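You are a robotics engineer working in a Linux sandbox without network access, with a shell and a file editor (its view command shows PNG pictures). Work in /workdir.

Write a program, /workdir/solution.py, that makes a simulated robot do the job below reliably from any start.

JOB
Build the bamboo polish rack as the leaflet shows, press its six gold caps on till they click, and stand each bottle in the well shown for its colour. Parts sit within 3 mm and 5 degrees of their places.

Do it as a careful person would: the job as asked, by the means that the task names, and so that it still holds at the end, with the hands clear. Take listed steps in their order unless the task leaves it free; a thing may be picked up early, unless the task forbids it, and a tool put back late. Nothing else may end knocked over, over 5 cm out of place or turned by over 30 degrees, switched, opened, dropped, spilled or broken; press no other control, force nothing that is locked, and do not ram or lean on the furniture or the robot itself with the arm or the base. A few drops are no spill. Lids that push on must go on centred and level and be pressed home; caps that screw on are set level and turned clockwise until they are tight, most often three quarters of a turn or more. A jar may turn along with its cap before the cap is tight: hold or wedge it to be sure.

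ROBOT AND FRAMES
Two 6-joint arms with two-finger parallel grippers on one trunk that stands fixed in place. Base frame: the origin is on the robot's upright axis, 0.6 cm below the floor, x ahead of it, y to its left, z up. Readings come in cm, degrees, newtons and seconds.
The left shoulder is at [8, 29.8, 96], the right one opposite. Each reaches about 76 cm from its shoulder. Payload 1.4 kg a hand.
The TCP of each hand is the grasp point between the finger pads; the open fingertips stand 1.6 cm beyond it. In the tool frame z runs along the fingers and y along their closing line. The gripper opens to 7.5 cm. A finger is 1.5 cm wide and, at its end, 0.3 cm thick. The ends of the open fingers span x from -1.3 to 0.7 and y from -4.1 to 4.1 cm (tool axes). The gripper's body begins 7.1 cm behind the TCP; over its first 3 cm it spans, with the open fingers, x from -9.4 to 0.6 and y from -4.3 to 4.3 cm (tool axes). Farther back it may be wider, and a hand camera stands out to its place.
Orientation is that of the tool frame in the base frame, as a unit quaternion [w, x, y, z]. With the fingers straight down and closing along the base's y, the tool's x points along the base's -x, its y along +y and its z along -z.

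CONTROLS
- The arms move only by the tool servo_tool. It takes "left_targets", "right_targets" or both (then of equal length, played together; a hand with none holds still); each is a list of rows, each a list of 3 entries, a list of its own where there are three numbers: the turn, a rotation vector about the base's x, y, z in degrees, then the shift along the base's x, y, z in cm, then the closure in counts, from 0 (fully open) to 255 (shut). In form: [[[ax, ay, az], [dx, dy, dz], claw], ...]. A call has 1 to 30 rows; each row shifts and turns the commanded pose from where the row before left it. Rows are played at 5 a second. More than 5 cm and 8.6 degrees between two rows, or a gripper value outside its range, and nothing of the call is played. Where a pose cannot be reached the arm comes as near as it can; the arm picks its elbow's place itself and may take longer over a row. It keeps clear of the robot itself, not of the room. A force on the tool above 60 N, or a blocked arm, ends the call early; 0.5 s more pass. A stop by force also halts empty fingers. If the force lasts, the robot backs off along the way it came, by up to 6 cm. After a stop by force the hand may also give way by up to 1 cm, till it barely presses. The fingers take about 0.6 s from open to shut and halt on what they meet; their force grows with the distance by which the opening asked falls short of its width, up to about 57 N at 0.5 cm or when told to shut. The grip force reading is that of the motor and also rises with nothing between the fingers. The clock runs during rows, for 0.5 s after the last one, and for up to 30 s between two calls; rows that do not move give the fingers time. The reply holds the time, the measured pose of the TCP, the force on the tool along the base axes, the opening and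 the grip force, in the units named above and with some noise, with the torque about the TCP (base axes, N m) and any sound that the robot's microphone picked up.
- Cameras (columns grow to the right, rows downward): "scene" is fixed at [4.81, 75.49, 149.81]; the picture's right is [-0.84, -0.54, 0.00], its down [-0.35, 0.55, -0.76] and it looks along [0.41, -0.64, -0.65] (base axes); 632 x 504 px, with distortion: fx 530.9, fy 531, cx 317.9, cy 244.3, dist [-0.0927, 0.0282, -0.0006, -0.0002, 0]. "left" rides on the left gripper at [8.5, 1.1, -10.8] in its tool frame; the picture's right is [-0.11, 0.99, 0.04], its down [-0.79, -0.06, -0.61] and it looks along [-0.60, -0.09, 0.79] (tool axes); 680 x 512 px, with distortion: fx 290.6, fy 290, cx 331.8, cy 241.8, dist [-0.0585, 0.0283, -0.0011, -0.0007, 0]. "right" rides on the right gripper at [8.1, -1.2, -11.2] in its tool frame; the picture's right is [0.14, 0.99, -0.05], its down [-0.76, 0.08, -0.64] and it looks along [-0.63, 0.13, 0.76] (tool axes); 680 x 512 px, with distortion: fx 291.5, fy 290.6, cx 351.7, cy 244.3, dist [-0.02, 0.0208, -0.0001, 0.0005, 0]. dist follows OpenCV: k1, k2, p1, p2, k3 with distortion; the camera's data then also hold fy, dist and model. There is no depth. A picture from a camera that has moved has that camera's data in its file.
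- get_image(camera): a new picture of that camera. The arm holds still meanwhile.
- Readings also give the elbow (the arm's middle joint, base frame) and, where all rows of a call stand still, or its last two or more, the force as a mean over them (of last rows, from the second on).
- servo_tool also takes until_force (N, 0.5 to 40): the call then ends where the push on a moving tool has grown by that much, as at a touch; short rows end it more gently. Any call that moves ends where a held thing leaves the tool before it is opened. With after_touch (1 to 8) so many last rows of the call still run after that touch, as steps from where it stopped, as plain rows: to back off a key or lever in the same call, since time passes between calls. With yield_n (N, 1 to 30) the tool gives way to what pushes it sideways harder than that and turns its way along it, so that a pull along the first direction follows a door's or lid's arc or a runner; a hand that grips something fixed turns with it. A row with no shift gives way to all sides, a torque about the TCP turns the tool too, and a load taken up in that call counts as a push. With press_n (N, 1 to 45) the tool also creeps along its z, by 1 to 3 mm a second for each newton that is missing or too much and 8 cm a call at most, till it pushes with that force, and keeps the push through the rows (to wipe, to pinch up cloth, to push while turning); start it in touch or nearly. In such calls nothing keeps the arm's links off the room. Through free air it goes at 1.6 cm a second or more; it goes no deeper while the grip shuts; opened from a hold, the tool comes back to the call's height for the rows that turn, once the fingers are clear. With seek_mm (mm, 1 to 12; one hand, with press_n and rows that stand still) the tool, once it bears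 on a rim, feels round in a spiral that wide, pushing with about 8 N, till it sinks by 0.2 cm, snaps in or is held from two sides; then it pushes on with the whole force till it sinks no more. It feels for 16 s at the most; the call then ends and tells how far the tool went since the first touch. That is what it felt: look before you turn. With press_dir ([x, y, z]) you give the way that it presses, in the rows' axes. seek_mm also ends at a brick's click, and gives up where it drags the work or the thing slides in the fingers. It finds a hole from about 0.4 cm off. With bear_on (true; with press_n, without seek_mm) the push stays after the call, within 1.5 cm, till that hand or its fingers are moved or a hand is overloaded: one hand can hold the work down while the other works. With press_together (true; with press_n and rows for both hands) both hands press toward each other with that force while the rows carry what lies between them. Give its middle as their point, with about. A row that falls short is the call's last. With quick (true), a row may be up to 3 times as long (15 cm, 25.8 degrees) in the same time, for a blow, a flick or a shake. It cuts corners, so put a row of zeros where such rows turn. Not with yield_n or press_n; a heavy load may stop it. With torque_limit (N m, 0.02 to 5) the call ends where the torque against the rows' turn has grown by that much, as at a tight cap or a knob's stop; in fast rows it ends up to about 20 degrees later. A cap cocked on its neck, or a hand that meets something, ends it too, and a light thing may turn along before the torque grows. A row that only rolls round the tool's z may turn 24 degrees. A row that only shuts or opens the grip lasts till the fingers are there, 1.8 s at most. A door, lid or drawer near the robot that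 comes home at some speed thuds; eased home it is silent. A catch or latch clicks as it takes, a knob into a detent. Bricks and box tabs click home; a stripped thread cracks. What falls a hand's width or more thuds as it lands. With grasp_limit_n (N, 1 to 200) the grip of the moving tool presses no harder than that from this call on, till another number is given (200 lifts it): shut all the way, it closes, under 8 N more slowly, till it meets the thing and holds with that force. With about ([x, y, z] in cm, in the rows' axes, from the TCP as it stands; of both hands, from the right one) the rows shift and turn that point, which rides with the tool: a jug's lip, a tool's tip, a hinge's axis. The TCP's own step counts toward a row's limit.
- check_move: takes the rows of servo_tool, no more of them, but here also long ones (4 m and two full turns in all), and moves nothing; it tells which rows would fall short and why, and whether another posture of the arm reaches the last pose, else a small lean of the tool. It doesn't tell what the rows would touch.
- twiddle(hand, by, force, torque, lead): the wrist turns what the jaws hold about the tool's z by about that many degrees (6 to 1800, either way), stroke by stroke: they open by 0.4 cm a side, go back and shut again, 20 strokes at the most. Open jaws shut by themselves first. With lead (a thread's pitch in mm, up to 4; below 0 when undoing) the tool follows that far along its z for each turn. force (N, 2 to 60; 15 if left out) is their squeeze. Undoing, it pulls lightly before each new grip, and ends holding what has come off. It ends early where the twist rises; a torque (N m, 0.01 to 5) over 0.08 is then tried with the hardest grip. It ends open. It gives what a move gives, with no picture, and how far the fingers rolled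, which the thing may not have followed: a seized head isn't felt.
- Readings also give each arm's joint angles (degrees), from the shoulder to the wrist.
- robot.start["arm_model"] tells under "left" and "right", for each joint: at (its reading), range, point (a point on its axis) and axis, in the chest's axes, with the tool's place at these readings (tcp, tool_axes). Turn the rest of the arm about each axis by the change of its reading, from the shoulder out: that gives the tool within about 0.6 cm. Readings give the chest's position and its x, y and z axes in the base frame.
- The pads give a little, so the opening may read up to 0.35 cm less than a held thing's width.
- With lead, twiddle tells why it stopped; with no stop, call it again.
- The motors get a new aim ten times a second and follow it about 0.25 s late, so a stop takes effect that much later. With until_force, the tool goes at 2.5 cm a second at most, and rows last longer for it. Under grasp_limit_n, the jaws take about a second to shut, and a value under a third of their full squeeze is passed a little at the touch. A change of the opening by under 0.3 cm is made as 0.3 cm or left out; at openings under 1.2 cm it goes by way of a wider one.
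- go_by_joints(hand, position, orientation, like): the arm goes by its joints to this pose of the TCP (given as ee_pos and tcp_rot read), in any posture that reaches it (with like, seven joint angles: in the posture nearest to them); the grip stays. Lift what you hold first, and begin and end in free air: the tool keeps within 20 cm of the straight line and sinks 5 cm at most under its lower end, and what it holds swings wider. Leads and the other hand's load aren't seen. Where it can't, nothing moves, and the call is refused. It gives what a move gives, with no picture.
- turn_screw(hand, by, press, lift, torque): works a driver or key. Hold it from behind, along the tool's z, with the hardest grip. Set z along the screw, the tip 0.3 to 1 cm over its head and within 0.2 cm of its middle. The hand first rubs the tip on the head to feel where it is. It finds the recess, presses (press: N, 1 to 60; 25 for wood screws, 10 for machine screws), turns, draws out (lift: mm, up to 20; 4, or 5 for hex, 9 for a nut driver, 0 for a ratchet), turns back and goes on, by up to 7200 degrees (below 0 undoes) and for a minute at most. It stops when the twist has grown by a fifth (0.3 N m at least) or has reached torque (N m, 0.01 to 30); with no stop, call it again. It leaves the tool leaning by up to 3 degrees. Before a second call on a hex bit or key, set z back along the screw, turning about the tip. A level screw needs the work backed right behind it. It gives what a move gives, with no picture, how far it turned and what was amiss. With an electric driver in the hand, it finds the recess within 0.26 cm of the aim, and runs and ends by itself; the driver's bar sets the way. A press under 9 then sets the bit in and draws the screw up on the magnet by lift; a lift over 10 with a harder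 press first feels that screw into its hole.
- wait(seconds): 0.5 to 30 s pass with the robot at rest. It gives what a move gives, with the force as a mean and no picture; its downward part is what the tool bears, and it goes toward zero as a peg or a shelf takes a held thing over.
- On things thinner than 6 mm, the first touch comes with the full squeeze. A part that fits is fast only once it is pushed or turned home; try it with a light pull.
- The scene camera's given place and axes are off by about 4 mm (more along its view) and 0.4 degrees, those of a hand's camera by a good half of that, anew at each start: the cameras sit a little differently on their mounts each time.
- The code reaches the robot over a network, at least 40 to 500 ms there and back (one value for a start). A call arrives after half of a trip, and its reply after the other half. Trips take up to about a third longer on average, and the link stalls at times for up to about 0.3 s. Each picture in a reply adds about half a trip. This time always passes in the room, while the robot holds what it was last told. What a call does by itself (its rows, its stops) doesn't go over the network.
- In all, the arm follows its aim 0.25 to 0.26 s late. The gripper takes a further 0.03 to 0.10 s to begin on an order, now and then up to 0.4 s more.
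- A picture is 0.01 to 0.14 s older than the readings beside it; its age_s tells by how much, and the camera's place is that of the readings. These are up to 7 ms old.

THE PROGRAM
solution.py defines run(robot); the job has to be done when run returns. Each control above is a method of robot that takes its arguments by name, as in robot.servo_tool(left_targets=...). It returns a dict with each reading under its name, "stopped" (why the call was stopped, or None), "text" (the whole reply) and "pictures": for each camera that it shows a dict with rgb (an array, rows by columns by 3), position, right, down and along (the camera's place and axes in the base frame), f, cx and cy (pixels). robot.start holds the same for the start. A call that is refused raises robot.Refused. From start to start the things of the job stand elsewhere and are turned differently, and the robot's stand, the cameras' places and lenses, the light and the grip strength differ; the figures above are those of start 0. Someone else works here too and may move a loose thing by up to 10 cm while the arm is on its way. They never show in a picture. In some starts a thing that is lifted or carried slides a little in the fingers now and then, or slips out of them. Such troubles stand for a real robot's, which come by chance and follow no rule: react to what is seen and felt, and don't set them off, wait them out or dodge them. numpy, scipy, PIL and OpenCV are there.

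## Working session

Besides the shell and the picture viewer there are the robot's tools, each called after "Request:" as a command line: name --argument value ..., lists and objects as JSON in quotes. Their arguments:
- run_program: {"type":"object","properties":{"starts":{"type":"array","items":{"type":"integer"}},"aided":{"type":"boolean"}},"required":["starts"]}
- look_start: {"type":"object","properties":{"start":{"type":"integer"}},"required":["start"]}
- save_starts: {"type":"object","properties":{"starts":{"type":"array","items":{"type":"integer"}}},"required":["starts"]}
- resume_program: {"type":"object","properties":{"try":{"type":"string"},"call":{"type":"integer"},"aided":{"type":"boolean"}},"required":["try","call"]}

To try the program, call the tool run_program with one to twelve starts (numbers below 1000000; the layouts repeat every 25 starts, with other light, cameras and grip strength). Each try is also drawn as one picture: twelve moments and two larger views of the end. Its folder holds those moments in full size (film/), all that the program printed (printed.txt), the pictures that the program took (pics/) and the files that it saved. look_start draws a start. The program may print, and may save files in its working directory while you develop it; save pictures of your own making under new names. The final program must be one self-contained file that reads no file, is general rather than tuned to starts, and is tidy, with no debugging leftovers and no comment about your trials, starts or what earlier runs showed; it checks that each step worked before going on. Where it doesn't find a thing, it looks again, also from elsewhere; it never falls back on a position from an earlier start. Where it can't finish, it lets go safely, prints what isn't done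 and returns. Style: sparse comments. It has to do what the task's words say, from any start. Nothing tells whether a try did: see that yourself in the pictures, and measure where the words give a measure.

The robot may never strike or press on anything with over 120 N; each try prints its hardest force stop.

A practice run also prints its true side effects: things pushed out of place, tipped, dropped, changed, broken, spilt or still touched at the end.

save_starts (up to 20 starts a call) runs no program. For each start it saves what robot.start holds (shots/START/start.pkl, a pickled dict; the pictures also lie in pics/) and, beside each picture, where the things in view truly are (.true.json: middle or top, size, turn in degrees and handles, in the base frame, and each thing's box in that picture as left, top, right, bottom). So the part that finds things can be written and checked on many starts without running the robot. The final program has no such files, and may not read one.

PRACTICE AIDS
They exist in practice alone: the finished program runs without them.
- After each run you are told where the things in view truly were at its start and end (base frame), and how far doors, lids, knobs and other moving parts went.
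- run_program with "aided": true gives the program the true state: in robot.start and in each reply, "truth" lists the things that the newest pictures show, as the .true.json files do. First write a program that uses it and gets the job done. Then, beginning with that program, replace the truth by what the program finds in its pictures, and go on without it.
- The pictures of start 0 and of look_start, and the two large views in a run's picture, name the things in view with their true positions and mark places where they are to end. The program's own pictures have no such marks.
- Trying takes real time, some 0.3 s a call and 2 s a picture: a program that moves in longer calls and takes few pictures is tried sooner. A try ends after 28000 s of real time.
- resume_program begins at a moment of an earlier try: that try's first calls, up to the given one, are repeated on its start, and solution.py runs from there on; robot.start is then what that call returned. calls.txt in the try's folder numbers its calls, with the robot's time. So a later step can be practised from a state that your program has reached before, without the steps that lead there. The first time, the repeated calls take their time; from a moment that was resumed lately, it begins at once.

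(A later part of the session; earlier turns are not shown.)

View /workdir/v/m.png

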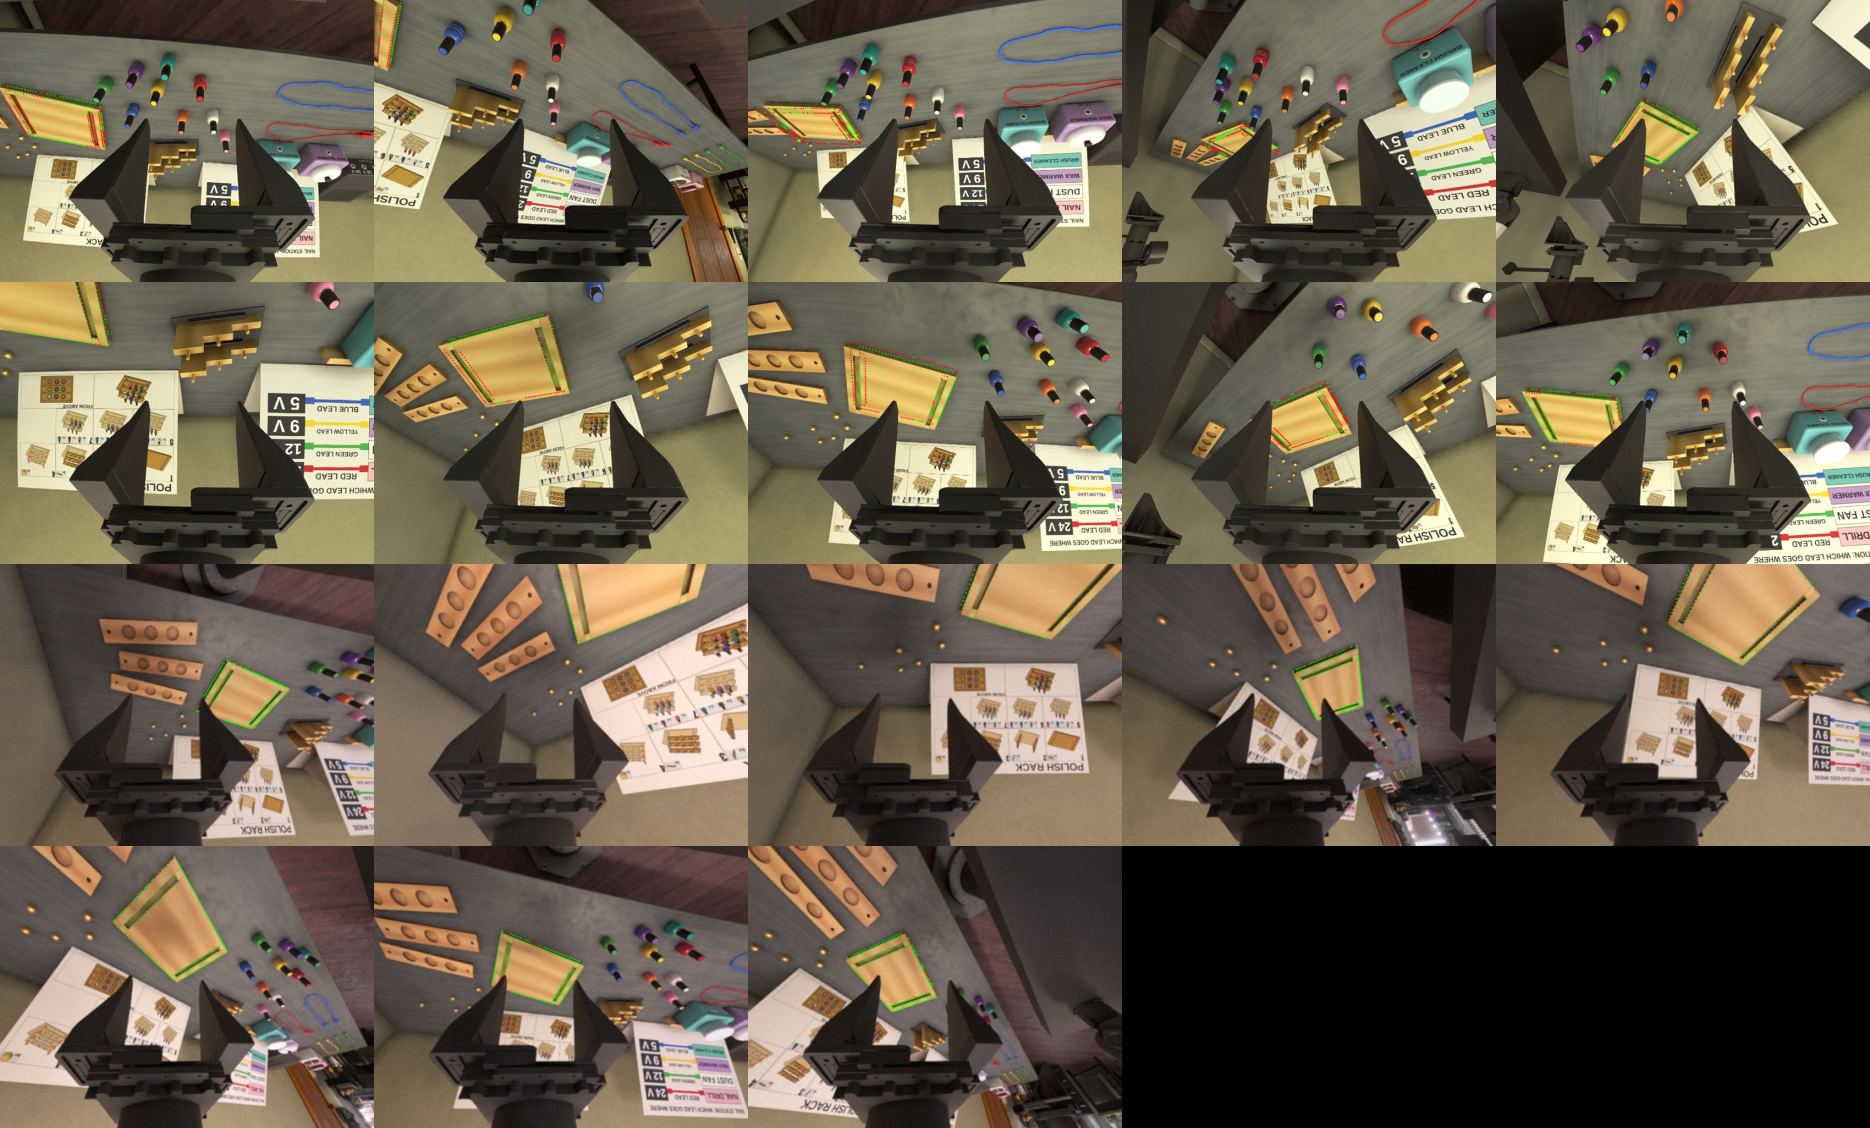

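```bash
cd /workdir && cat parts/f_arm.py
```

```text
# ---------------------------------------------------------------- moving the arms

STIFFNESS = np.array([80, 80, 80, 10, 10, 10.0])
FRICTION = np.array([0.12, 0.24, 0.18, 0.13, 0.11, 0.15])
FULL_OPENING = 7.5
LEAFLET = Shape("leaflet", 360, {}, [], [((-29.5, -5, -1), (10.3, 25, 0))])
WALL = Shape("wall", 360, {}, [], [((0, -20, 0), (100, 0, 80))])


class Trouble(Exception):
    """A step went wrong; the job looks again and has another try."""


def camera_pose(picture):
    u, _, v = np.linalg.svd(np.array([picture["right"], picture["down"], picture["along"]], float).T)
    return pose(u @ v, picture["position"])


def hand_balls(width, bracket):
    """Balls (x, y, z, radius) in the tool frame that outline fingers, body and camera."""
    balls = []
    for z in (1.5, 1.0, 0.3, -0.4, -1.1, -1.9, -2.7, -3.5, -4.4, -5.3, -6.2):
        far, out = np.interp(-z, (-1.6, 1, 5.3, 7.1), (-0.5, -2.3, -7.1, -8.6)), np.interp(-z, (-1.6, 1, 5.3), (0.3, 0.75, 2.4))
        for x, y in itertools.product(np.linspace(far + 0.1, 0.5, 2 + int(-far / 0.9)), (0.1, out - 0.1)):
            balls += [(x, side * (width / 2 + y), z, 0.1) for side in (-1, 1)]
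    body = lattice(np.linspace(-8.4, -0.4, 6), np.linspace(-3.5, 3.5, 5), [-7.3], [1.0])
    motor = lattice([-HAND_OFFSET], [0], (-11, -14, -17), [3.8])
    return np.vstack([balls, body, motor, [(*apply(bracket, (0, 0, -1)), 1.8), (4, 0, -12.5, 1.8)]])


class Arm:
    def __init__(self, robot, world, hand):
        self.robot, self.world, self.hand = robot, world, hand
        self.held, self.hold, self.picked_at, self.clicks = None, None, None, 0
        self.lag, self.trend = np.zeros(6), np.zeros(6)
        self.read(robot.start)
        self.aim, self.command = self.q, fk(hand, self.q)
        self.claw = self.counts(self.width)
        self.home = ik(hand, pose(tool_rot(0, 0), mount_of(hand) + (17, 4 * SIGN[hand], 1)))

    @staticmethod
    def counts(width):
        return int(np.clip(255 * (1 - width / FULL_OPENING), 0, 255))

    def read(self, reply):
        self.reply = reply
        self.clicks += any(sound in reply["text"] for sound in ("snap", "click"))
        self.q = ik(self.hand, read_pose(reply, self.hand), measured=True)
        self.width = reply[self.hand + "_grip_width"]

    def tool(self):
        return self.world.tool(self.hand, self.q)

    def play(self, path, pushes=itertools.repeat(0)):
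        """Follows these joint readings, one row each where the step allows it, making up for sag and friction."""
        rows = []
        for q, push in zip(path, pushes):
            self.trend, self.aim = np.clip(self.trend + (q - self.aim) / 0.15, -1, 1), q
            T = fk(self.hand, q + self.lag + FRICTION * self.trend + push)
            turn, step = rotvec(T[:3, :3] @ self.command[:3, :3].T), T[:3, 3] - self.command[:3, 3]
            count = 1 + int(max(np.linalg.norm(turn) / 8.4, np.linalg.norm(step) / 4.8))
            rows += [[(turn / count).tolist(), (step / count).tolist(), self.claw]] * count
            self.command = T
        for first in range(0, len(rows), 30):
            self.send(rows[first:first + 30])

    def send(self, rows):
        try:
            self.read(self.robot.servo_tool(**{self.hand + "_targets": rows}))
            stopped = self.reply["stopped"]
        except self.robot.Refused as refusal:
            stopped = f"refused ({refusal})"
        if stopped:
            self.aim, self.command = self.q, fk(self.hand, self.q)
            raise Trouble(f"the {self.hand} arm was stopped: {stopped}")

    def overdrive(self):
        """How far the most loaded joint trails its command."""
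        asked = ik(self.hand, self.command)
        return np.inf if asked is None else np.abs(asked - self.q).max()

    def short_of_aim(self):
        miss = twist_of(inv(fk(self.hand, self.q)) @ fk(self.hand, self.aim))
        return np.linalg.norm(miss[:3]) > 5 or np.linalg.norm(miss[3:]) > 2

    def glide(self, waypoints, pace=1.0, learn=0.3):
        """Moves through free air along straight lines in joint space, easing in and out."""
        corners = np.array([self.q, *waypoints])
        dense = np.vstack([np.linspace(a, b, 8, endpoint=False) for a, b in zip(corners, corners[1:])] + [corners[-1]])
        poses = [fk(self.hand, q) for q in dense]
        steps = np.array([twist_of(inv(A) @ B) for A, B in zip(poses, poses[1:])])
        effort = np.r_[0, np.cumsum(np.maximum(np.linalg.norm(steps[:, :3], axis=1) / 8, np.linalg.norm(steps[:, 3:], axis=1) / 4))]
        count = int(np.ceil(effort[-1] / pace + 1.4))
        speed = np.minimum(1, np.minimum((np.arange(count) + 1) / 2, (count - np.arange(count)) / 3))
        marks = np.cumsum(np.r_[speed, 0]) / speed.sum() * effort[-1]
        self.play(np.array([np.interp(marks, effort, column) for column in dense.T]).T)
        if self.short_of_aim():
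            self.play([self.aim] * 3)
        if self.short_of_aim():
            note("resync", self.hand, self.aim - self.q)  # dev
            if "out of reach" not in self.reply["text"]:
                self.command = fk(self.hand, self.q + self.lag)
            raise Trouble(f"the {self.hand} arm fell short")
        self.lag = np.clip(self.lag + learn * np.clip(self.aim - self.q, -0.8, 0.8), -2, 2)

    def joints(self, T):
        q = self.world.joints(self.hand, T, rounds=6)
        if not within_limits(q, -3):
            raise Trouble(f"a pose is out of the {self.hand} arm's reach")
        return q

    def slide(self, T, pace=0.5, learn=0.7):
        """Moves the tool along a straight line."""
        start = self.tool()
        self.glide([self.joints(blend(start, T, share)) for share in (1 / 3, 2 / 3, 1)], pace, learn)

    def lift(self, height, learn=0.3):
        way = [self.world.joints(self.hand, raised(self.tool(), height * share), rounds=6) for share in (1 / 3, 2 / 3, 1)]
        self.glide(way if all(within_limits(q, -3) for q in way) else [self.lifted(self.q, height)], 0.5, learn)

    def trim(self, tolerance):
        """Takes out what is left of the last move's error."""
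        for _ in range(3):
            miss = (fk(self.hand, self.aim) - fk(self.hand, self.q))[:3, 3]
            note("  trim", miss)  # dev
            if np.linalg.norm(miss * (1, 1, 0.7)) < tolerance:
                break
            self.play([self.aim] * 2)
            self.lag = np.clip(self.lag + 0.8 * (self.aim - self.q), -2, 2)

    def push_for(self, q, force, point):
        """How far the soft joints must be overdriven at q to exert a force at a point of the tool frame."""
        here = apply(self.world.tool(self.hand, q), point)
        levers = np.array([apply(self.world.tool(self.hand, q + 0.01 * e), point) - here for e in np.eye(6)]) / RAD
        return levers @ force / STIFFNESS / RAD

    def grip(self, width):
        if self.counts(width) != self.claw:
            self.claw = self.counts(width)
            self.pause()

    def pause(self):
        self.send([[[0, 0, 0], [0, 0, 0], self.claw]])

    def open_on_the_way(self, width):
        self.claw, self.width = self.counts(width), max(self.width, width)

    def snap(self):
        """A picture taken with the arm at rest."""
        for _ in range(4):
            picture = self.robot.get_image(camera=self.hand)["pictures"][self.hand]
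            before, self.q = self.q, ik(self.hand, camera_pose(picture) @ inv(self.world.brackets[self.hand]), measured=True)
            if np.abs(twist_of(inv(fk(self.hand, before)) @ fk(self.hand, self.q))[3:]).max() < 0.08:
                break
            note("resnap", self.q - before)  # dev
        return View(self.hand, picture, self.q, self.width)

    def look(self):
        view = self.snap()
        self.world.age(self.held)
        self.world.track(view)
        saw(self.world, view)  # dev
        return view

    def clearance(self, configurations, width, load=None, ignore=(), extra=(), floor=0.0, tips=0.0):
        """For each configuration, the gap between the arm with its load (shape, pose in the tool) and all else."""
        world = self.world
        balls = hand_balls(width, world.bracket(self.hand))
        if load:
            balls = np.vstack([balls, np.c_[apply(load[1], load[0].skin * world.scale), np.zeros(len(load[0].skin))]])
        radii = np.r_[balls[:, 3] - tips * (balls[:, 2] > 0.5), 4.0, 4.0, 4.0, 3.5]
        points = []
        for q in configurations:
            _, fore, wrist, _, tool = world.links(self.hand, q)
            points += [apply(tool, balls[:, :3]), apply(fore, np.outer((1, 0.75, 0.5), UP * FOREARM)), apply(wrist, WRIST_MOTOR)]
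        points = np.vstack(points)
        radii = np.tile(radii, len(configurations))
        gap = points[:, 2] - radii - floor
        solids = [(thing.shape, world.place_of(thing), world.scale) for thing in world.standing() if thing not in ignore]
        solids += [(shape, T, world.scale) for shape, T in extra] + [(shape, T, 1.0) for shape, T in world.fixtures()]
        for shape, T, scale in solids:
            near = np.linalg.norm(points - apply(T, shape.middle * scale), axis=1) - radii < shape.radius + 3
            if near.any():
                gap[near] = np.minimum(gap[near], shape.distance(apply(inv(T), points[near]) / scale) * scale - radii[near])
        return np.minimum(gap.reshape(len(configurations), -1).min(1), [min(3, body_gap(q) + 1) for q in configurations])

    def lifted(self, q, height):
        """A configuration with the hand about that much higher."""
        higher = ik(self.hand, raised(fk(self.hand, q), height))
        if higher is None or higher[2] < LOW_LIMIT[2]:
            swing = height / np.linalg.norm((fk(self.hand, q)[:3, 3] - mount_of(self.hand))[:2]) / RAD
            higher = q + swing * np.array([0, -1, 0, 0.5, 0, 0])
        return np.clip(higher, LOW_LIMIT, HIGH_LIMIT)

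    def travel(self, goal):
        """Goes to a configuration, passing over whatever stands between."""
        load = self.held and (self.held.shape, self.held.local)
        heights = [self.world.tool(self.hand, q)[2, 3] for q in (self.q, goal)]
        ends = self.clearance([self.q, goal], self.width, load)
        best = None
        for level in (0, 11, 15, 19, 23, 27):
            way = [self.q] + [self.lifted(q, level - z) for q, z in zip((self.q, goal), heights) if level > z + 0.5] + [goal]
            samples = np.vstack([np.linspace(a, b, 3 + int(np.abs(b - a).max() / 2.5)) for a, b in zip(way, way[1:])])
            away = np.array([np.abs(samples - end).max(1) for end in (self.q, goal)])
            wanted = np.minimum(2.2, (ends[:, None] - 0.4 + 0.06 * away).min(0))
            spare = (self.clearance(samples, self.width, load) - wanted).min()
            if best is None or spare > best[0]:
                best = spare, way
            if spare >= 0:
                break
        if best[0] < -1.5:
            raise Trouble(f"the {self.hand} arm has no free way")
        self.glide(best[1][1:], 0.85 if self.held else 1.0)

    def park(self):
        if np.abs(self.q - self.home).max() > 3:
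            self.travel(self.home)

    def viewpoint(self, target, distance, tilt, swing=0.0, roll=0.0):
        """A free configuration, if there is one, from which the camera sees the target past the fingers."""
        offset = target - mount_of(self.hand)
        for flatter, farther in itertools.product((0, 10, 20, 30), (0, 3, 6, 10, 15)):
            R = tool_rot(np.arctan2(offset[1], offset[0]) / RAD + swing, tilt + flatter, roll)
            eye = target - (distance + farther) * R @ (-np.sin(22 * RAD), 0, np.cos(22 * RAD))
            q = self.world.joints(self.hand, pose(R, eye - R @ self.world.bracket(self.hand)[:3, 3]))
            if within_limits(q) and self.clearance([q], self.width, floor=2.0)[0] > 2.5:
                return q
        return None

    def look_at(self, target, ways):
        views = []
        for way in ways:
            q = self.viewpoint(target, *way)
            if q is not None:
                self.travel(q)
                views.append(self.look())
        return views
```

```bash
cd /workdir && cat parts/h_plan.py parts/i_fit.py
```

```text
# ---------------------------------------------------------------- choosing how to carry a part

RELAY_COST = 3.3
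RAKE_STROKE = 5.0


class Hold:
    """A way to grip a part: the tool's pose in the part's frame, with the pads' middle at the given point."""

    def __init__(self, R, point, width, cost, floor=0.2, precise=True, slack=1.5):
        tips = lattice((-0.5, 0.6), (-width / 2 - 0.5, width / 2 + 0.5), [1.6 - PAD]) @ R.T
        self.point = np.array([point[0], point[1], max(point[2], floor - tips[:, 2].min())])
        self.tool = pose(R, self.point - PAD * R[:, 2])
        self.width, self.cost, self.precise = width, cost, precise
        self.opening = min(width + slack, FULL_OPENING)


def holds(shape, s):
    if shape is BASE:
        for end, y, tilt in itertools.product((-1, 1), (-5, -2.5, 0), (0, 10, 20, 30)):
            yield Hold(tool_rot(90, tilt), (end * 10.93 * s, y * s, 0), 1.75 * s, (tilt / 30) ** 2, 0.95 * s, slack=0.85)
    elif shape is SIDE:
        for heading, tilt in itertools.product((90, -90), range(-10, 51, 10)):
            for cost, point in enumerate([(0, 2.3, 3.7), (0, 4.6, 5.8), (0, -1, 3.4)]):
                yield Hold(tool_rot(heading, tilt), np.array(point) * s, 1.2 * s, cost / 2 + ((tilt - 15) / 25) ** 2)
        for heading, tilt in itertools.product((0, 180), range(-60, 71, 10)):
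            yield Hold(tool_rot(heading, tilt), (0, 5 * s, 0), 5 * s, 1.5 + ((tilt - 10) / 25) ** 2, 5.6 * s, -20 <= tilt <= 40)
    elif shape is SHELF:
        for x, tilt in itertools.product((0, -2.5, 2.5, -5, -7.5), range(0, 41, 10)):
            for skew in (0, -6, 6) if tilt < 30 else (0,):
                cost = (x / 3) ** 2 + ((tilt - 8) / 25) ** 2 + abs(skew)
                yield Hold(rx(skew) @ tool_rot(0, tilt), (x * s, 0, 0), 4.7 * s, cost, 0.25, abs(x) < 6 and not skew)
    elif shape is CAP:
        for tilt in (-50, -36, -20, 0, 12, 24, 34, 42, 47, 51, 60):
            yield Hold(tool_rot(0, tilt), (0, 0, 0.75), 1.6 * s, ((tilt - 12) / 22) ** 2, 0.3, -25 < tilt < 45)
    else:
        for tilt in (-60, -45, -20, 0, 12, 24, 36, 48, 62):
            yield Hold(tool_rot(0, tilt), (0, 0, 5.2 * s), 1.55 * s, ((tilt - 12) / 30) ** 2)


def variants(shape, T):
    """The poses in which a part looks as it does at T."""
    if shape is BASE:
        return [T]
    if not shape.period and abs(T[2, 2]) < 0.7:
        T = T @ pose(rz(np.arctan2(T[2, 1], T[2, 0]) / RAD))
    return [T @ pose(rz(turn)) for turn in range(0, 360, shape.period or 15)]


def strain(q):
    """How awkward a configuration is."""
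    if not within_limits(q):
        return np.inf
    spare = np.r_[np.minimum(q - LOW_LIMIT, HIGH_LIMIT - q), body_gap(q) - 1 if q[2] + 2 * abs(q[0]) > 120 else 3]
    if spare[-1] < 0:
        return np.inf
    return 2 * (np.maximum(0, 1 - spare / (10, 10, 30, 10, 10, 10, 3)) ** 2).sum() + ((q[[0, 4, 5]] / (90, 50, 150)) ** 2).sum()


class Stop:
    """One end of a carry: an arm with a hold on the part at pose T, which it comes to from a height above."""

    def __init__(self, arm, hold, T, height, cost):
        self.arm, self.hold, self.T, self.height, self.cost = arm, hold, T, height, cost


class Planner:
    def __init__(self, bench):
        self.bench, self.world = bench, bench.world

    def stop(self, arm, thing, hold, T, entry=None, ignore=()):
        """The best way for this arm and hold to get at the part at pose T. The entry is the motion from T to where fitting starts."""
        world, shape, best, bound = self.world, thing.shape, None, np.inf
        top = apply(T, shape.skin * world.scale)[:, 2].max()
        options = [(strain(world.joints(arm.hand, U @ hold.tool)), U) for U in variants(shape, T)]
        for cost, U in sorted(options, key=lambda option: option[0]):
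            if cost >= bound:
                break
            height = max(3.5, top + 2 - apply(U, hold.point)[2])
            moves = [shift(0, 0, h) for h in (0, 1.5, height)] + ([] if entry is None else [entry, raised(entry, 3.5)])
            way = [world.joints(arm.hand, move @ U @ hold.tool) for move in moves]
            if not all(within_limits(q, 0 if entry is None else 2) and q[2] > LOW_LIMIT[2] + 4 for q in way):
                continue
            gap = arm.clearance(way[:3], hold.opening, ignore=[thing, *ignore], extra=[(shape, U)] * (shape is not BASE), floor=-0.6, tips=0.5).min()
            cost = max([cost] + [strain(q) for q in way[2:4]]) + 4 * max(0, 1 - gap / 0.9) ** 2
            if gap > 0.3 and cost < bound:
                best, bound = Stop(arm, hold, U, height, cost), cost
        return best

    def stops(self, thing, T, choices, entry=None, ignore=()):
        stops = [self.stop(arm, thing, hold, T, entry, ignore) for arm in self.bench.arms.values() for hold in choices]
        return sorted(filter(None, stops), key=lambda stop: stop.cost + stop.hold.cost)

    def base_move(self):
        """The way to where the arms' levers are short enough to press each cap home, and the parts that stand in it."""
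        world, base, s = self.world, self.bench.base, self.world.scale
        moves = lattice(np.arange(-15, 6), np.arange(-14, 15), (-16, -8, 0, 8, 16))
        poses = np.array([shift(x, y, 0) @ base.local @ pose(rz(turn)) for x, y, turn in moves])
        pegs = apply_all(poses, lattice((-SLOT_X, SLOT_X), ROW_Y, [0]) * s)
        lever = np.min([np.linalg.norm((pegs - mount_of(hand))[..., :2], axis=2) for hand in SIGN], 0).max(1)
        costs = (np.maximum(0, lever - 45.3) / 1.2) ** 2 + (np.maximum(0, 39 - poses[:, 0, 3]) / 2) ** 2 + 8 * poses[:, 0, 0] ** 2
        costs += 1.5 * moves.any(1) + 0.05 * np.linalg.norm(moves * (1, 1, 0.3), axis=1)
        others = [thing for thing in world.standing() if thing is not base and not thing.carrier]
        feet = [apply(thing.local, thing.shape.skin * s) * (1, 1, 0) + 0.8 * UP for thing in others]
        rim = loop(oblong(11.8, 9))[:, :3] * s
        best, bound = ([], []), costs[~moves.any(1)][0]
        for k in np.argsort(costs):
            if costs[k] >= bound:
                break
            way = [blend(base.local, poses[k], share) for share in (0.25, 0.5, 0.75, 1)]
            gaps = np.min([BASE.distance(apply(inv(T), np.vstack(feet)) / s) * s for T in way], 0)
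            gaps = np.minimum.reduceat(gaps, np.cumsum([0] + [len(points) for points in feet[:-1]]))
            blocking = [thing for thing, gap in zip(others, gaps) if gap < (3 if thing.in_holder else 1.6)]
            overhang = np.maximum(0, 0.5 - self.bench.room_at(apply_all(np.array(way), rim).reshape(-1, 3)))
            cost = costs[k] + sum({SIDE: 100, SHELF: 4}.get(thing.shape, 1.0) for thing in blocking) + 0.3 * (overhang ** 2).sum()
            if cost < bound:
                best, bound = (way, blocking), cost
        note("base move", base.local[:2, 3], yaw_of(base.local), [(T[:2, 3], yaw_of(T)) for T in best[0][-1:]], [t.shape.name for t in best[1]], bound)  # dev
        return best

    def base_grip(self, way):
        """A hold on the base's rim with which one arm can drag it all the way."""
        base, options = self.bench.base, []
        for first in self.stops(base, base.local, list(holds(BASE, self.world.scale))):
            stops = [first] + [self.stop(first.arm, base, first.hold, T) for T in way]
            if all(stops):
                options.append((first.hold.cost + first.cost + max(stop.cost for stop in stops), first))
        if not options:
            raise Trouble("the base can't be reached")
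        return min(options, key=lambda option: option[0])[1]

    def presser(self, cap):
        """The hand with the shorter lever over a cap, and how to turn it."""
        top = self.world.top_of(cap)
        arm = self.bench.nearest_arm(top)
        hand, offset, options = arm.hand, top - mount_of(arm.hand), []
        for roll in range(-105, 106, 15):
            R = tool_rot(np.arctan2(offset[1], offset[0]) / RAD, 0, roll)
            way = [self.world.joints(hand, pose(R, top + UP * height - R @ FINGERTIPS)) for height in (0, 2.5)]
            cost = max(map(strain, way))
            if cost < np.inf and arm.clearance(way, 0.5, ignore=[cap]).min() > 0.5:
                options.append((cost, R))
        if not options:
            raise Trouble("a cap is too far away to be pressed")
        return hand, min(options, key=lambda option: option[0])[1]

    def obstacle(self, thing):
        """The nearest loose part that can be moved, if it is loose parts that keep the hands from a thing."""
        world, T, s = self.world, self.world.place_of(thing), self.world.scale
        loose = [other for other in world.standing() if other not in (thing, self.bench.base) and not other.carrier]
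        loose.sort(key=lambda other: thing.shape.distance(apply(inv(T) @ other.local, other.shape.skin * s) / s).min())
        if self.stops(thing, T, list(holds(thing.shape, s)), ignore=loose[:3]):
            for other in loose[:3]:
                if self.stops(other, other.local, list(holds(other.shape, s))):
                    return other
        return None

    def rake(self, thing):
        """How to lay the shut fingers on a part that no grip gets at: arm, turn of the tool, finger point, stroke."""
        world, top, is_cap = self.world, self.world.top_of(thing), thing.shape is CAP
        arm = self.bench.nearest_arm(top)
        offset, options = (top - mount_of(arm.hand)) * (1, 1, 0), []
        strokes = np.array([rz(turn) @ unit(offset) * -RAKE_STROKE for turn in ((0,) if is_cap else range(0, 360, 30))])
        room = np.min([self.room_for(thing, np.array([shift(*share * stroke) @ world.place_of(thing) for stroke in strokes])) / share
                       for share in (0.3, 1)], 0)
        stroke = strokes[np.argmin(np.abs(np.linalg.norm(offset + strokes, axis=1) - 38) ** 2 / 80 - np.minimum(room, 4))]
        for tilt, roll, tip in itertools.product(range(0, 72, 2), *(((-90, 90), (0, 0.3, 0.55)) if is_cap else ([0], [0]))):
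            R = tool_rot(np.arctan2(offset[1], offset[0]) / RAD, tilt, roll)
            touch = np.array([-0.1, -0.45 * np.sign(R[2, 1]), 0.7 + tip] if roll else [0.6, 0, 1.6])
            way = [world.joints(arm.hand, pose(R, top + step - R @ touch)) for step in (3 * UP, 0, stroke)]
            if all(within_limits(q, -2) for q in way) and arm.clearance(way, 0, ignore=[thing], tips=0.5).min() > 0.3:
                options.append((min(5, max(map(strain, way))) + ((tilt - (62 if roll else 30)) / 12) ** 2 + 3 * tip, R, touch))
        if not options or thing.carrier or thing.in_holder:
            raise Trouble(f"a {thing.shape.name} can't be reached")
        return arm, *min(options, key=lambda option: option[0])[1:], stroke

    def room_for(self, thing, poses, kept_free=()):
        """For each pose, the gap between a part's footprint and all else on the table."""
        skin, s = thing.shape.skin, self.world.scale
        points = apply_all(poses, skin[::1 + len(skin) // 40] * s).reshape(-1, 3) * (1, 1, 0) + 0.6 * UP
        room = self.bench.room_at(points) - 1
        for other in self.world.standing():
            if other is not thing and not other.carrier:
                room = np.minimum(room, other.shape.distance(apply(inv(other.local), points) / s) * s)
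        for T in kept_free:
            room = np.minimum(room, BASE.distance(apply(inv(T), points) / s) * s - 2)
        return room.reshape(len(poses), -1).min(1)

    def free_poses(self, thing, rest, origin, kept_free):
        """Poses on the table or the bare base where a part can be put down, each with a cost for being cramped or far off."""
        shape, s = thing.shape, self.world.scale
        rest = pose(rest[:3, :3], rest[:3, 3] * s)
        period = shape.period if abs(rest[2, 2]) > 0.9 else 360
        poses = np.array([shift(*spot) @ pose(rz(yaw)) @ rest for spot in spots_in((22, 62, -36, 42), 2.0)
                          for yaw in range(0, period or 1, 30)])
        found = [(T, max(0, 4 - gap) / 3 + np.linalg.norm(T[:3, 3] - origin) / 30)
                 for T, gap in zip(poses, self.room_for(thing, poses, kept_free)) if gap > 1.2]
        if shape is SIDE and not kept_free:
            found += [(self.bench.base.local @ pose(rz(yaw), (x, 0, BASE_TOP * s)) @ rest, 1.0)
                      for x in (-2, 2) for yaw in (-30, 0, 30, 150, 180, 210)]
        return found

    def relay(self, thing, firsts, lasts, rest, bound, kept_free=()):
        """The cheapest place to put a part down between one of the first holds and one of the last."""
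        world, options = self.world, []
        poses = self.free_poses(thing, rest, firsts[0].T[:3, 3], kept_free)
        poses = [poses[k] for k in np.random.default_rng(0).permutation(len(poses))[:600 if thing.shape.period else 120]] + poses[-12:]

        def rough(stops, T):
            ways = variants(thing.shape, T)[::1 if thing.shape.period else 3]
            costs = [stop.cost + stop.hold.cost + min(strain(world.joints(stop.arm.hand, U @ stop.hold.tool)) for U in ways)
                     for stop in stops]
            return (min(costs), stops[np.argmin(costs)]) if stops else (0, None)

        for T, cramped in poses:
            (cost, first), (further, last) = rough(firsts, T), rough(lasts, T)
            options.append((cost + further + cramped, cramped, T, first, last))
        best = None
        for cost, cramped, T, first, last in sorted(options, key=lambda option: option[0])[:60]:
            if cost >= bound:
                break
            ends = [(stop, self.stop(stop.arm, thing, stop.hold, T)) for stop in (first, last) if stop]
            if all(there for _, there in ends):
                cost = cramped + sum(stop.cost + stop.hold.cost + there.cost for stop, there in ends)
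                if cost < bound:
                    best, bound = ends[0], cost
        return best

    def best_few(self, stops, count):
        return [stop for arm in self.bench.arms.values() for stop in [stop for stop in stops if stop.arm is arm][:count]]

    def aside(self, thing, firsts=None, kept_free=()):
        """Where to pick a part and where to put it down, leaving room for the base at each pose that is kept free."""
        firsts = firsts or self.stops(thing, self.world.place_of(thing), list(holds(thing.shape, self.world.scale)))
        for rest in (pose(), thing.shape.rests[-1]):
            relay = self.relay(thing, self.best_few(firsts, 4), [], rest, np.inf, kept_free) if firsts else None
            if relay:
                return relay
        raise Trouble(f"there is no way to move a {thing.shape.name}")

    def carry(self, thing, seat):
        """The next carry toward the seat: where to pick (None out of reach), where to put, and whether that is the seat."""
        choices = list(holds(thing.shape, self.world.scale))
        firsts = self.stops(thing, self.world.place_of(thing), choices)
        lasts = self.stops(thing, seat, [hold for hold in choices if hold.precise], entry_motion(thing.shape, seat, self.world.scale))
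        if not firsts:
            return None, None, False
        if not lasts:
            raise Trouble(f"the place of a {thing.shape.name} can't be reached")
        direct = [(a.cost + a.hold.cost + 1.5 * b.cost, a, b) for a in firsts for b in lasts if (a.arm, a.hold) == (b.arm, b.hold)]
        cost, pick, put = min(direct, key=lambda option: option[0], default=(np.inf, None, None))
        if cost > RELAY_COST + 1:
            relay = self.relay(thing, self.best_few(firsts, 4), self.best_few(lasts, 2), pose(), cost - RELAY_COST)
            if relay or not pick:
                return *(relay or self.aside(thing, firsts)), False
        return pick, put, True


# ---------------------------------------------------------------- fitting parts by feel

class Fitting:
    """Guides the held part about its seat: a turn about the pivot, an offset and a force, all in the seat's axes."""

    def __init__(self, arm, seat, T, pivot, turn, offset):
        self.arm, self.seat, self.seated, self.pivot = arm, seat, inv(seat) @ T, np.array(pivot, float)
        self.state = {"turn": turn, "offset": offset, "force": (0, 0, 0), "at": pivot}
        self.path, self.pushes = [], []

    def target(self, turn, offset):
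        return self.seat @ shift(*offset) @ about(rot(turn), self.pivot) @ self.seated @ inv(self.arm.held.local)

    def tool(self):
        return self.target(self.state["turn"], self.state["offset"])

    def then(self, rows, **changes):
        before = np.array(list(self.state.values()), float)
        self.state.update(changes)
        for turn, offset, force, at in np.linspace(before, np.array(list(self.state.values())), rows + 1)[1:]:
            self.path.append(self.arm.joints(self.target(turn, offset)))
            point = apply(self.arm.held.local @ inv(self.seated), at)
            self.pushes.append(self.arm.push_for(self.path[-1], self.seat[:3, :3] @ force, point))
        return self

    def go(self):
        """Plays the stages so far and gives the part's pose against the seat."""
        path, pushes, self.path, self.pushes = self.path, self.pushes, [], []
        self.arm.play(path, pushes)
        off = inv(self.seat) @ self.arm.tool() @ self.arm.held.local @ inv(self.seated)
        note("  at", rotvec(off[:3, :3]), apply(off, self.pivot) - self.pivot, "F", self.arm.reply[self.arm.hand + "_force"], "asked", *self.state.values())  # dev
        return off


def side_entry(s):
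    return np.array([0, 7.5 * s, 0]), (-6, 7, 0), (-0.25, -0.55, (BASE_TOP - SLOT_FLOOR) * s)


def fit_side(fitting, s):
    """The back corner finds the slot's wall, sinks, finds the slot's end, and the rest follows it in."""
    depth = (BASE_TOP - SLOT_FLOOR) * s
    fitting.then(3, offset=(-0.25, -0.55, depth)).then(2, force=(0, 0, -1.5))
    fitting.then(4, offset=(0.05, -0.55, depth - 0.3), force=(1.5, 0, -1.5))
    off = fitting.then(5, turn=(-6, 0, 0), offset=(0, -0.5, 0.2), force=(0, 0, -0.5)).go()
    if apply(off, fitting.pivot)[2] > depth - 0.35:
        return False
    fitting.then(4, offset=(0, -0.05, 0.15), force=(0, 1.2, 0))
    fitting.then(8, turn=(0, 0, 0), offset=(0, 0, 0), force=(0, 1.0, -1.5), at=(0, 2, 0))
    off = fitting.then(3, force=(0, 0, -6), at=(0, 0, 0)).then(3, force=(0, 0, -1)).go()
    return apply(off, [fitting.pivot, -fitting.pivot])[:, 2].max() < 0.4


def shelf_entry(s):
    return np.zeros(3), (11, 0, 0), (0, -0.25, PEG_HEIGHT * s)


def fit_shelf(fitting, s):
    """Laid askew on the two pegs, the shelf is drawn back till their tips catch in its holes."""
    tip, holes = PEG_HEIGHT * s, [(-SLOT_X * s, 0, 0), (SLOT_X * s, 0, 0)]
    fitting.then(3, offset=(0, -0.25, tip)).then(2, force=(0, 0, -1.5))
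    fitting.then(5, offset=(0, 0.1, tip - 0.2), force=(0, 1.6, -1.5))
    off = fitting.then(6, turn=(0, 0, 0), offset=(0, 0, tip - 0.8), force=(0, 0.3, -1.5)).go()
    if apply(off, holes)[:, 2].max() > tip - 0.35:
        return False
    off = fitting.then(5, offset=(0, 0, 0), force=(0, 0, -1)).then(3, force=(0, 0, -6)).then(3, force=(0, 0, -1)).go()
    return apply(off, holes)[:, 2].max() < 0.4


def cap_entry(s):
    return np.zeros(3), (22, 0, 0), (0, -0.12, (PEG_HEIGHT - SHELF_TOP) * s)


def fit_cap(fitting, s):
    """Laid askew on the peg, the cap is drawn back till the tip catches in its bore."""
    tip = (PEG_HEIGHT - SHELF_TOP) * s
    fitting.then(3, offset=(0, -0.12, tip - 0.1)).then(2, force=(0, 0.4, -1.2))
    fitting.then(5, offset=(0, 0.2, tip - 0.25), force=(0, 1.7, -1.2))
    fitting.then(9, turn=(0, 0, 0), offset=(0, 0.1, tip - 0.5), force=(0, 0.6, -1.5))
    off = fitting.then(3, offset=(0, 0.1, 0.1), force=(0, 0, -4)).then(2, force=(0, 0, -1)).go()
    return off[2, 3] < 0.42 and np.linalg.norm(off[:2, 3] - (0, 0.1)) < 0.45


def bottle_entry(s):
    return np.array([0, -BOTTLE_RADIUS * s, 0]), (14, 0, 0), (0, 0.45, (SHELF_TOP - WELL_FLOOR) * s)


def fit_bottle(fitting, s):
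    """The low edge of the leaning bottle dips into the well and is drawn to its wall."""
    rim = (SHELF_TOP - WELL_FLOOR) * s
    fitting.then(3, offset=(0, 0.45, rim - 0.3)).then(2, force=(0, 0, -1))
    fitting.then(5, offset=(0, -0.1, rim - 0.55), force=(0, -1.2, -1))
    fitting.then(6, turn=(0, 0, 0), offset=(0, 0, 0.15), force=(0, -0.2, -1), at=(0, 0, 0))
    off = fitting.then(3, offset=(0, 0, 0), force=(0, 0, -3)).then(2, force=(0, 0, -1)).go()
    return off[2, 3] < rim - 0.22


FITS = {SIDE: (side_entry, fit_side), SHELF: (shelf_entry, fit_shelf), CAP: (cap_entry, fit_cap), BOTTLE: (bottle_entry, fit_bottle)}


def entry_motion(shape, seat, s):
    pivot, turn, offset = FITS[shape][0](s)
    return seat @ shift(*offset) @ about(rot(turn), pivot) @ inv(seat)
```

```bash
cd /workdir && cat tl; f(){ grep -v -E "  trim|  fit|retrack|resnap|found (shelf|side|bottle|cap) \[" runs/048_start$1/out.txt | awk '/DROP/{p=1} p' | head -$2 | cut -c1-230; }; echo == 67; f 67 42; echo == 70; f 70 30
```

```text
#!/bin/bash
# terse log: only carries and troubles
f=/workdir/runs/$1/out.txt
grep -E "CARRY|ASIDE|MISFIT|TROUBLE|GONE|refound|press|resync|TEXT|Error|Trouble|\] time|dragged|RAKE|VERIFY" $f | grep -v "heard: snap" | sed -E 's/np.float64//g; s/ +/ /g; s/\[ ?-?[0-9.]+ +-?[0-9.]+ +-?[0-9.]+ ?\] //; s/CARRY //' | cut -c1-${W:-150} | tail -${2:-200}
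== 67
[156] TEXT DROP shelf [ 33.22 -18.85  11.25] [([32.5, -19.7, 75.6], 0)]
[156] TROUBLE dropped
[164] refound shelf 3 [ 33.18 -18.64   9.95] [ 32.74 -19.55   0.04] 0.37 1.42
[164] CARRY shelf 3 [0] right tilt 10 [0.   0.   0.95] 0.27 0.46 True
[166]   before grip 0.91 0.0
[169]   grip 4.44 4.53 57.8
[173]   slid 0.05
[175]   slid 0.06
[177]   at [ 0.09 -0.46 -0.18] [0.14 0.19 0.62] F [-4.9, -6.6, -0.4] asked (0, 0, 0) (0, 0, np.float64(1.080815981400848)) (0, 0.3, -1.5) [0. 0. 0.]
[178]   at [0.02 0.19 0.04] [0.02 0.13 0.04] F [-0.9, -2.3, 0.3] asked (0, 0, 0) (0, 0, 0) (0, 0, -1) [0. 0. 0.]
[181]   seated [-0.15  0.4   0.11  0.05  0.07 -0.  ] 0.89
[181] CARRY shelf 1 [1] right tilt 20 [0.   0.   1.02] 0.49 0.38 True
[183]   before grip 0.95 0.02
[187]   grip 4.44 4.53 58.0
[190] TEXT DROP shelf [41.07  5.62 18.1 ] [([41.3, 1.4, 82.4], 33)]
[190] TROUBLE dropped
[198] refound tumbled? 0.9 [(array([36.98,  7.54,  1.56]), 19, np.float64(1.45))]
[198] refound shelf 1 [41.32  5.86 16.85] [36.98  7.54  1.56] 18.7 1.45
[198] CARRY shelf 1 [1] right tilt 10 [-4.82  0.    0.95] 1.38 0.37 True
[201] resync right [ 0.79  1.9   1.55 -1.93 -4.39  0.27]
[201] TROUBLE the right arm fell short
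[203] resync right [-0.52 -1.83 -1.83  1.58  3.34  0.05]
[203] TROUBLE the right arm fell short
[204] CARRY shelf 1 [1] right tilt 10 [-4.82  0.    0.95] 1.38 0.37 True
[206] resync right [-1.15  2.87  0.9  -1.92 -2.38  0.01]
[206] TROUBLE the right arm fell short
[208] resync right [ 0.48 -1.84 -1.47  2.18  2.57 -0.23]
[208] TROUBLE the right arm fell short
[209] CARRY shelf 1 [1] right tilt 10 [-4.82  0.    0.95] 1.38 0.37 True
[211] resync right [ 0.04  1.94  1.96 -1.16 -2.38  0.4 ]
[211] TROUBLE the right arm fell short
[213] resync right [ 0.37 -1.69 -3.07  2.2   2.45 -0.07]
[213] TROUBLE the right arm fell short
[214] CARRY shelf 1 [1] right tilt 10 [-4.82  0.    0.95] 1.38 0.37 True
[216] GONE base 0 0.3
[216]   before grip 0.16 0.0
[216] TROUBLE a part isn't where it was
[216] Traceback (most recent call last):
  File "solution.py", line 2448, in run
    job.build()
    ~~~~~~~~~^^
  File "solution.py", line 2332, in build
== 70
[248] TEXT DROP cap [41.25 10.86 15.28] [([47.5, 10.7, 85.7], 0)]
[248] TROUBLE dropped
[257] refound tumbled? 0.9 []
[264] refound tumbled? 0.9 [(array([43.2 ,  6.99,  6.98]), 91, np.float64(1.32))]
[264] refound cap 18 [42.1  10.92 14.31] [43.2   6.99  6.98] 90.67 1.32
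[271] refound posture [0.69 0.67] 0.83 90
[271] RAKE cap [42.42  7.17  7.69] 58.0 [-0.1   0.45  0.7 ]
[273]   before grip 0.38 0.01
[286] refound tumbled? 0.9 [(array([42.13,  7.68,  7.38]), 89, np.float64(1.22))]
[286] refound cap 18 [38.18  9.82  6.94] [42.13  7.68  7.38] 89.17 1.22
[292] refound posture [0.9  0.81] 0.73 150
[292] CARRY cap 18 [1, -1] left tilt 12 [0.   0.   1.01] 0.88 0.29 True
[294]   before grip 1.0 0.29
[296]   grip 1.35 1.52 55.9
[300]   slid 0.01
[302]   slid 0.04
[304]   at [ 0.48 -0.3  -0.26] [0.06 0.11 1.08] F [-4.4, 1.8, 3.2] asked (0, 0, 0) (0, 0.1, 0.1) (0, 0, -1) [0. 0. 0.]
[304] MISFIT cap
[309]   slid 0.02
[311]   slid 0.06
[314]   at [ 0.39 -0.74 -0.52] [0.11 0.19 0.97] F [3.0, -2.4, 5.6] asked (0, 0, 0) (0, 0.1, 0.1) (0, 0, -1) [0. 0. 0.]
[314] MISFIT cap
[319]   slid 0.02
[321]   slid 0.01
[325]   at [ 0.63 -0.42 -0.6 ] [0.11 0.3  0.91] F [2.2, -0.8, 4.6] asked (0, 0, 0) (0, 0.1, 0.1) (0, 0, -1) [0. 0. 0.]
[325] MISFIT cap
[328] TROUBLE the cap wouldn't go in
[333]   at [ 0.12 -0.17 -0.14] [0.09 0.02 0.1 ] F [0.4, 0.9, 1.3] asked (0, 0, 0) (0, 0, 0) (0, 0, -1) [0. 0. 0.]
[342] refound cap 18 [38.04 18.02  0.85] [37.94 18.05  0.29] 0.55 1.28
[348] refound posture [0.75 0.71] 0.63 45
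```

```bash
cd /workdir && f(){ grep -E "DROP|TROUBLE|refound|RAKE|CARRY|ASIDE| grip |GONE|resync" runs/048_start$1/out.txt | awk '/DROP|TROUBLE/{p=1} p' | sed -E 's/np.float64//g; s/ +/ /g; s/array//g' | grep -v -E "before grip (0.[89]|1.0)|CARRY s|grip (4.|0.9|1.0|1.1)" | head -$2 | cut -c1-150; }; echo == 71; f 71 62; echo == 72; f 72 22; echo == 63; f 63 30
```

```text
== 71
[103] TEXT DROP side [42.65 -8.6 12.15] [([40.1, -6.2, 77.1], 90)]
[103] TROUBLE dropped
[112] refound tumbled? 0.9 [(([41.41, -1.53, 2.17]), 89, (1.17))]
[112] refound side 4 [40.96 -8.54 13.01] [41.41 -1.53 2.17] 89.49 1.17
[112] RAKE side [39.97 -6.18 2.81] 30.0 [0.6 0. 1.6]
[115] before grip 0.77 0.04
[129] refound tumbled? 0.9 [(([41.21, -1.6 , 2.23]), 90, (1.15))]
[129] refound side 4 [34.98 -6.61 2.24] [41.21 -1.6 2.23] 89.76 1.15
[190] TEXT DROP side [51.75 13.77 13.85] [([57.0, 18.7, 80.2], 20)]
[190] TROUBLE dropped
[198] refound tumbled? 0.9 [(([55.34, 18.37, 0.72]), 19, (1.36))]
[198] refound side 5 [50.53 14.69 14.99] [55.34 18.37 0.72] 19.26 1.36
[306] CARRY cap 19 [2, -1] right tilt 34 [0. 0. 1.13] 0.05 0.38 True
[310] grip 1.44 1.57 52.9
[321] CARRY cap 18 [2, 1] right tilt 12 [0. 0. 1.01] 0.05 0.24 True
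[325] grip 1.41 1.57 52.6
[336] CARRY cap 15 [1, -1] right tilt 24 [0. 0. 1.09] 0.02 0.89 True
[341] grip 1.46 1.57 53.0
[354] CARRY cap 17 [1, 1] right tilt 24 [0. 0. 1.09] 0.02 0.42 True
[358] grip 1.41 1.57 52.7
[361] TEXT DROP cap [ 54.51 -17.83 19.32] [([61.5, -27.4, 75.6], 0)]
[361] TROUBLE dropped
[368] refound tumbled? 0.9 []
[375] refound cap 17 [ 55.12 -17.83 18.07] [ 55.49 -12.93 -0.04] 0.18 1.25
[375] GONE cap 17 0.0
[412] refound cap 17 [ 55.49 -12.93 0.76] [ 64.6 -34.5 0.03] 0.16 1.31
[418] refound posture [0.86 0.85] 0.77 225
[418] CARRY cap 20 [1, 1] right tilt 24 [0. 0. 1.09] 0.05 0.48 True
[422] grip 1.44 1.57 52.6
[425] TEXT DROP cap [ 52.61 -20.07 22.43] [([61.5, -27.4, 75.6], 0)]
[425] TROUBLE dropped
[432] refound tumbled? 0.9 []
[439] resync left [ 0.12 2.16 -8.55 5.7 -0.16 -0.33]
[439] TROUBLE the left arm fell short
[448] refound tumbled? 0.9 []
[455] refound cap 20 [ 53.3 -20.09 21.42] [ 48.43 -12.47 -0.08] 0.22 1.3
[455] GONE cap 20 0.0
[492] refound tumbled? 1.14 []
[492] refound cap 20 [ 47.35 -12.38 0.77] [ 80.2 -36.14 0.02] 0.31 1.14
[494] refound posture [0.82 0.78] 0.89 165
[494] CARRY cap 16 [1, 1] right tilt 24 [0. 0. 1.09] 0.02 0.5 True
[501] grip 1.46 1.57 53.5
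[504] TEXT DROP cap [39.92 -7.5 15.76] [([60.8, -17.6, 1.1], 90)]
[504] TROUBLE dropped
[512] refound tumbled? 0.9 [(([40.93, 1.4 , 7.35]), 92, (1.04))]
[512] refound cap 16 [40.63 -7.36 14.81] [40.93 1.4 7.35] 91.86 1.04
[519] refound posture [0.51 0.44] 0.64 240
[519] RAKE cap [41.55 1.25 8.03] 60.0 [-0.1 0.45 0.7 ]
[521] before grip 0.43 0.03
[533] refound tumbled? 0.9 [(([41.1 , -2.5 , 7.42]), 92, (1.13))]
[533] refound cap 16 [37.66 4.38 7.24] [41.1 -2.5 7.42] 91.93 1.13
[540] refound posture [0.52 0.46] 0.56 120
[540] RAKE cap [40.71 -3.05 8.12] 58.0 [-0.1 -0.45 0.7 ]
[542] before grip 0.4 0.02
[554] refound tumbled? 0.9 [(([35.87, 1.4 , 5.07]), 103, (1.06))]
[554] refound cap 16 [36.75 -6.11 7.33] [35.87 1.4 5.07] 102.75 1.06
[561] refound posture [0.49 0.43] 0.55 135
[561] RAKE cap [36.96 2.59 5.64] 50.0 [-0.1 -0.45 0.7 ]
[563] before grip 0.45 0.03
[578] refound tumbled? 0.9 [(([36.59, -2.07, 4.92]), 87, (1.13))]
[578] refound cap 16 [33.24 5.89 4.88] [36.59 -2.07 4.92] 87.43 1.13
[585] refound posture [0.51 0.45] 0.53 120
== 72
[193] TEXT DROP cap [42.31 12.24 18.63] [([44.1, 1.8, 84.0], 180)]
[193] TROUBLE dropped
[200] refound tumbled? 0.9 []
[207] refound tumbled? 0.9 []
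[245] refound tumbled? 0.9 [(([42.31, 6.5 , 9.3 ]), 94, (1.05))]
[245] refound cap 19 [42.83 12.15 17.59] [42.31 6.5 9.3 ] 94.32 1.05
[252] refound posture [0.48 0.5 ] 0.63 75
[252] RAKE cap [43.53 6.98 9.94] 58.0 [-0.1 0.45 0.7 ]
[254] before grip 0.46 0.01
[269] refound tumbled? 0.9 [(([43.52, 2.82, 9.23]), 82, (1.25))]
[269] refound cap 19 [39.27 9.6 9.2 ] [43.52 2.82 9.23] 82.05 1.25
[276] refound posture [0.58 0.62] 0.63 60
[276] RAKE cap [43.62 2.11 10.01] 60.0 [-0.1 0.45 0.7 ]
[278] before grip 0.4 0.01
[290] refound tumbled? 0.9 [(([41.89, 2.34, 9.61]), 101, (1.28))]
[290] refound cap 19 [39.6 5.09 9.3 ] [41.89 2.34 9.61] 100.57 1.28
[296] refound posture [0.91 0.81] 0.74 150
[296] CARRY cap 19 [2, -1] left tilt 12 [0. 0. 1.01] 1.32 0.18 True
[303] grip 1.38 1.48 53.9
[339] TROUBLE the cap wouldn't go in
[353] refound cap 19 [51.83 12.15 0.9 ] [51.82 12.16 0.15] 0.46 1.28
[360] refound posture [0.6 0.63] 0.55 15
== 63
[283] TEXT DROP cap [44.44 -5.28 18.67] [([59.1, -9.0, 74.9], 0)]
[283] TROUBLE dropped
[290] refound tumbled? 0.9 []
[297] refound tumbled? 0.9 [(([48.66, -7.26, 1.23]), 41, (1.22))]
[297] refound cap 20 [45.02 -5.14 17.62] [48.66 -7.26 1.23] 41.28 1.22
[304] refound posture [0.24 0.31] 0.5 345
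[304] RAKE cap [48.45 -6.85 2.56] 66.0 [-0.1 -0.45 1. ]
[306] resync right [ 0.51 2.74 0.68 6.42 1.4 -1. ]
[306] TROUBLE the right arm fell short
[308] resync right [-0.01 -2.95 -1.04 -5.25 -0.69 0.2 ]
[308] TROUBLE the right arm fell short
[309] RAKE cap [48.45 -6.85 2.56] 66.0 [-0.1 -0.45 1. ]
[311] before grip None 0.01
[313] TROUBLE the right arm was stopped: stopped in row 5 (right hand): the held thing left the tool; the commanded pose is now the measured one
[314] RAKE cap [48.45 -6.85 2.56] 64.0 [-0.1 -0.45 1. ]
[316] before grip None 0.0
[328] refound tumbled? 1.16 [(([51.7 , -3.76, 0.78]), 86, (1.32))]
[328] refound cap 20 [44.06 -9.24 1.79] [51.7 -3.76 0.78] 86.06 1.32
[334] refound posture [0.5 0.5] 0.56 195
[334] TROUBLE a cap can't be reached
[335] TROUBLE a cap can't be reached
[335] TROUBLE a cap can't be reached
[335] TROUBLE a cap can't be reached
```

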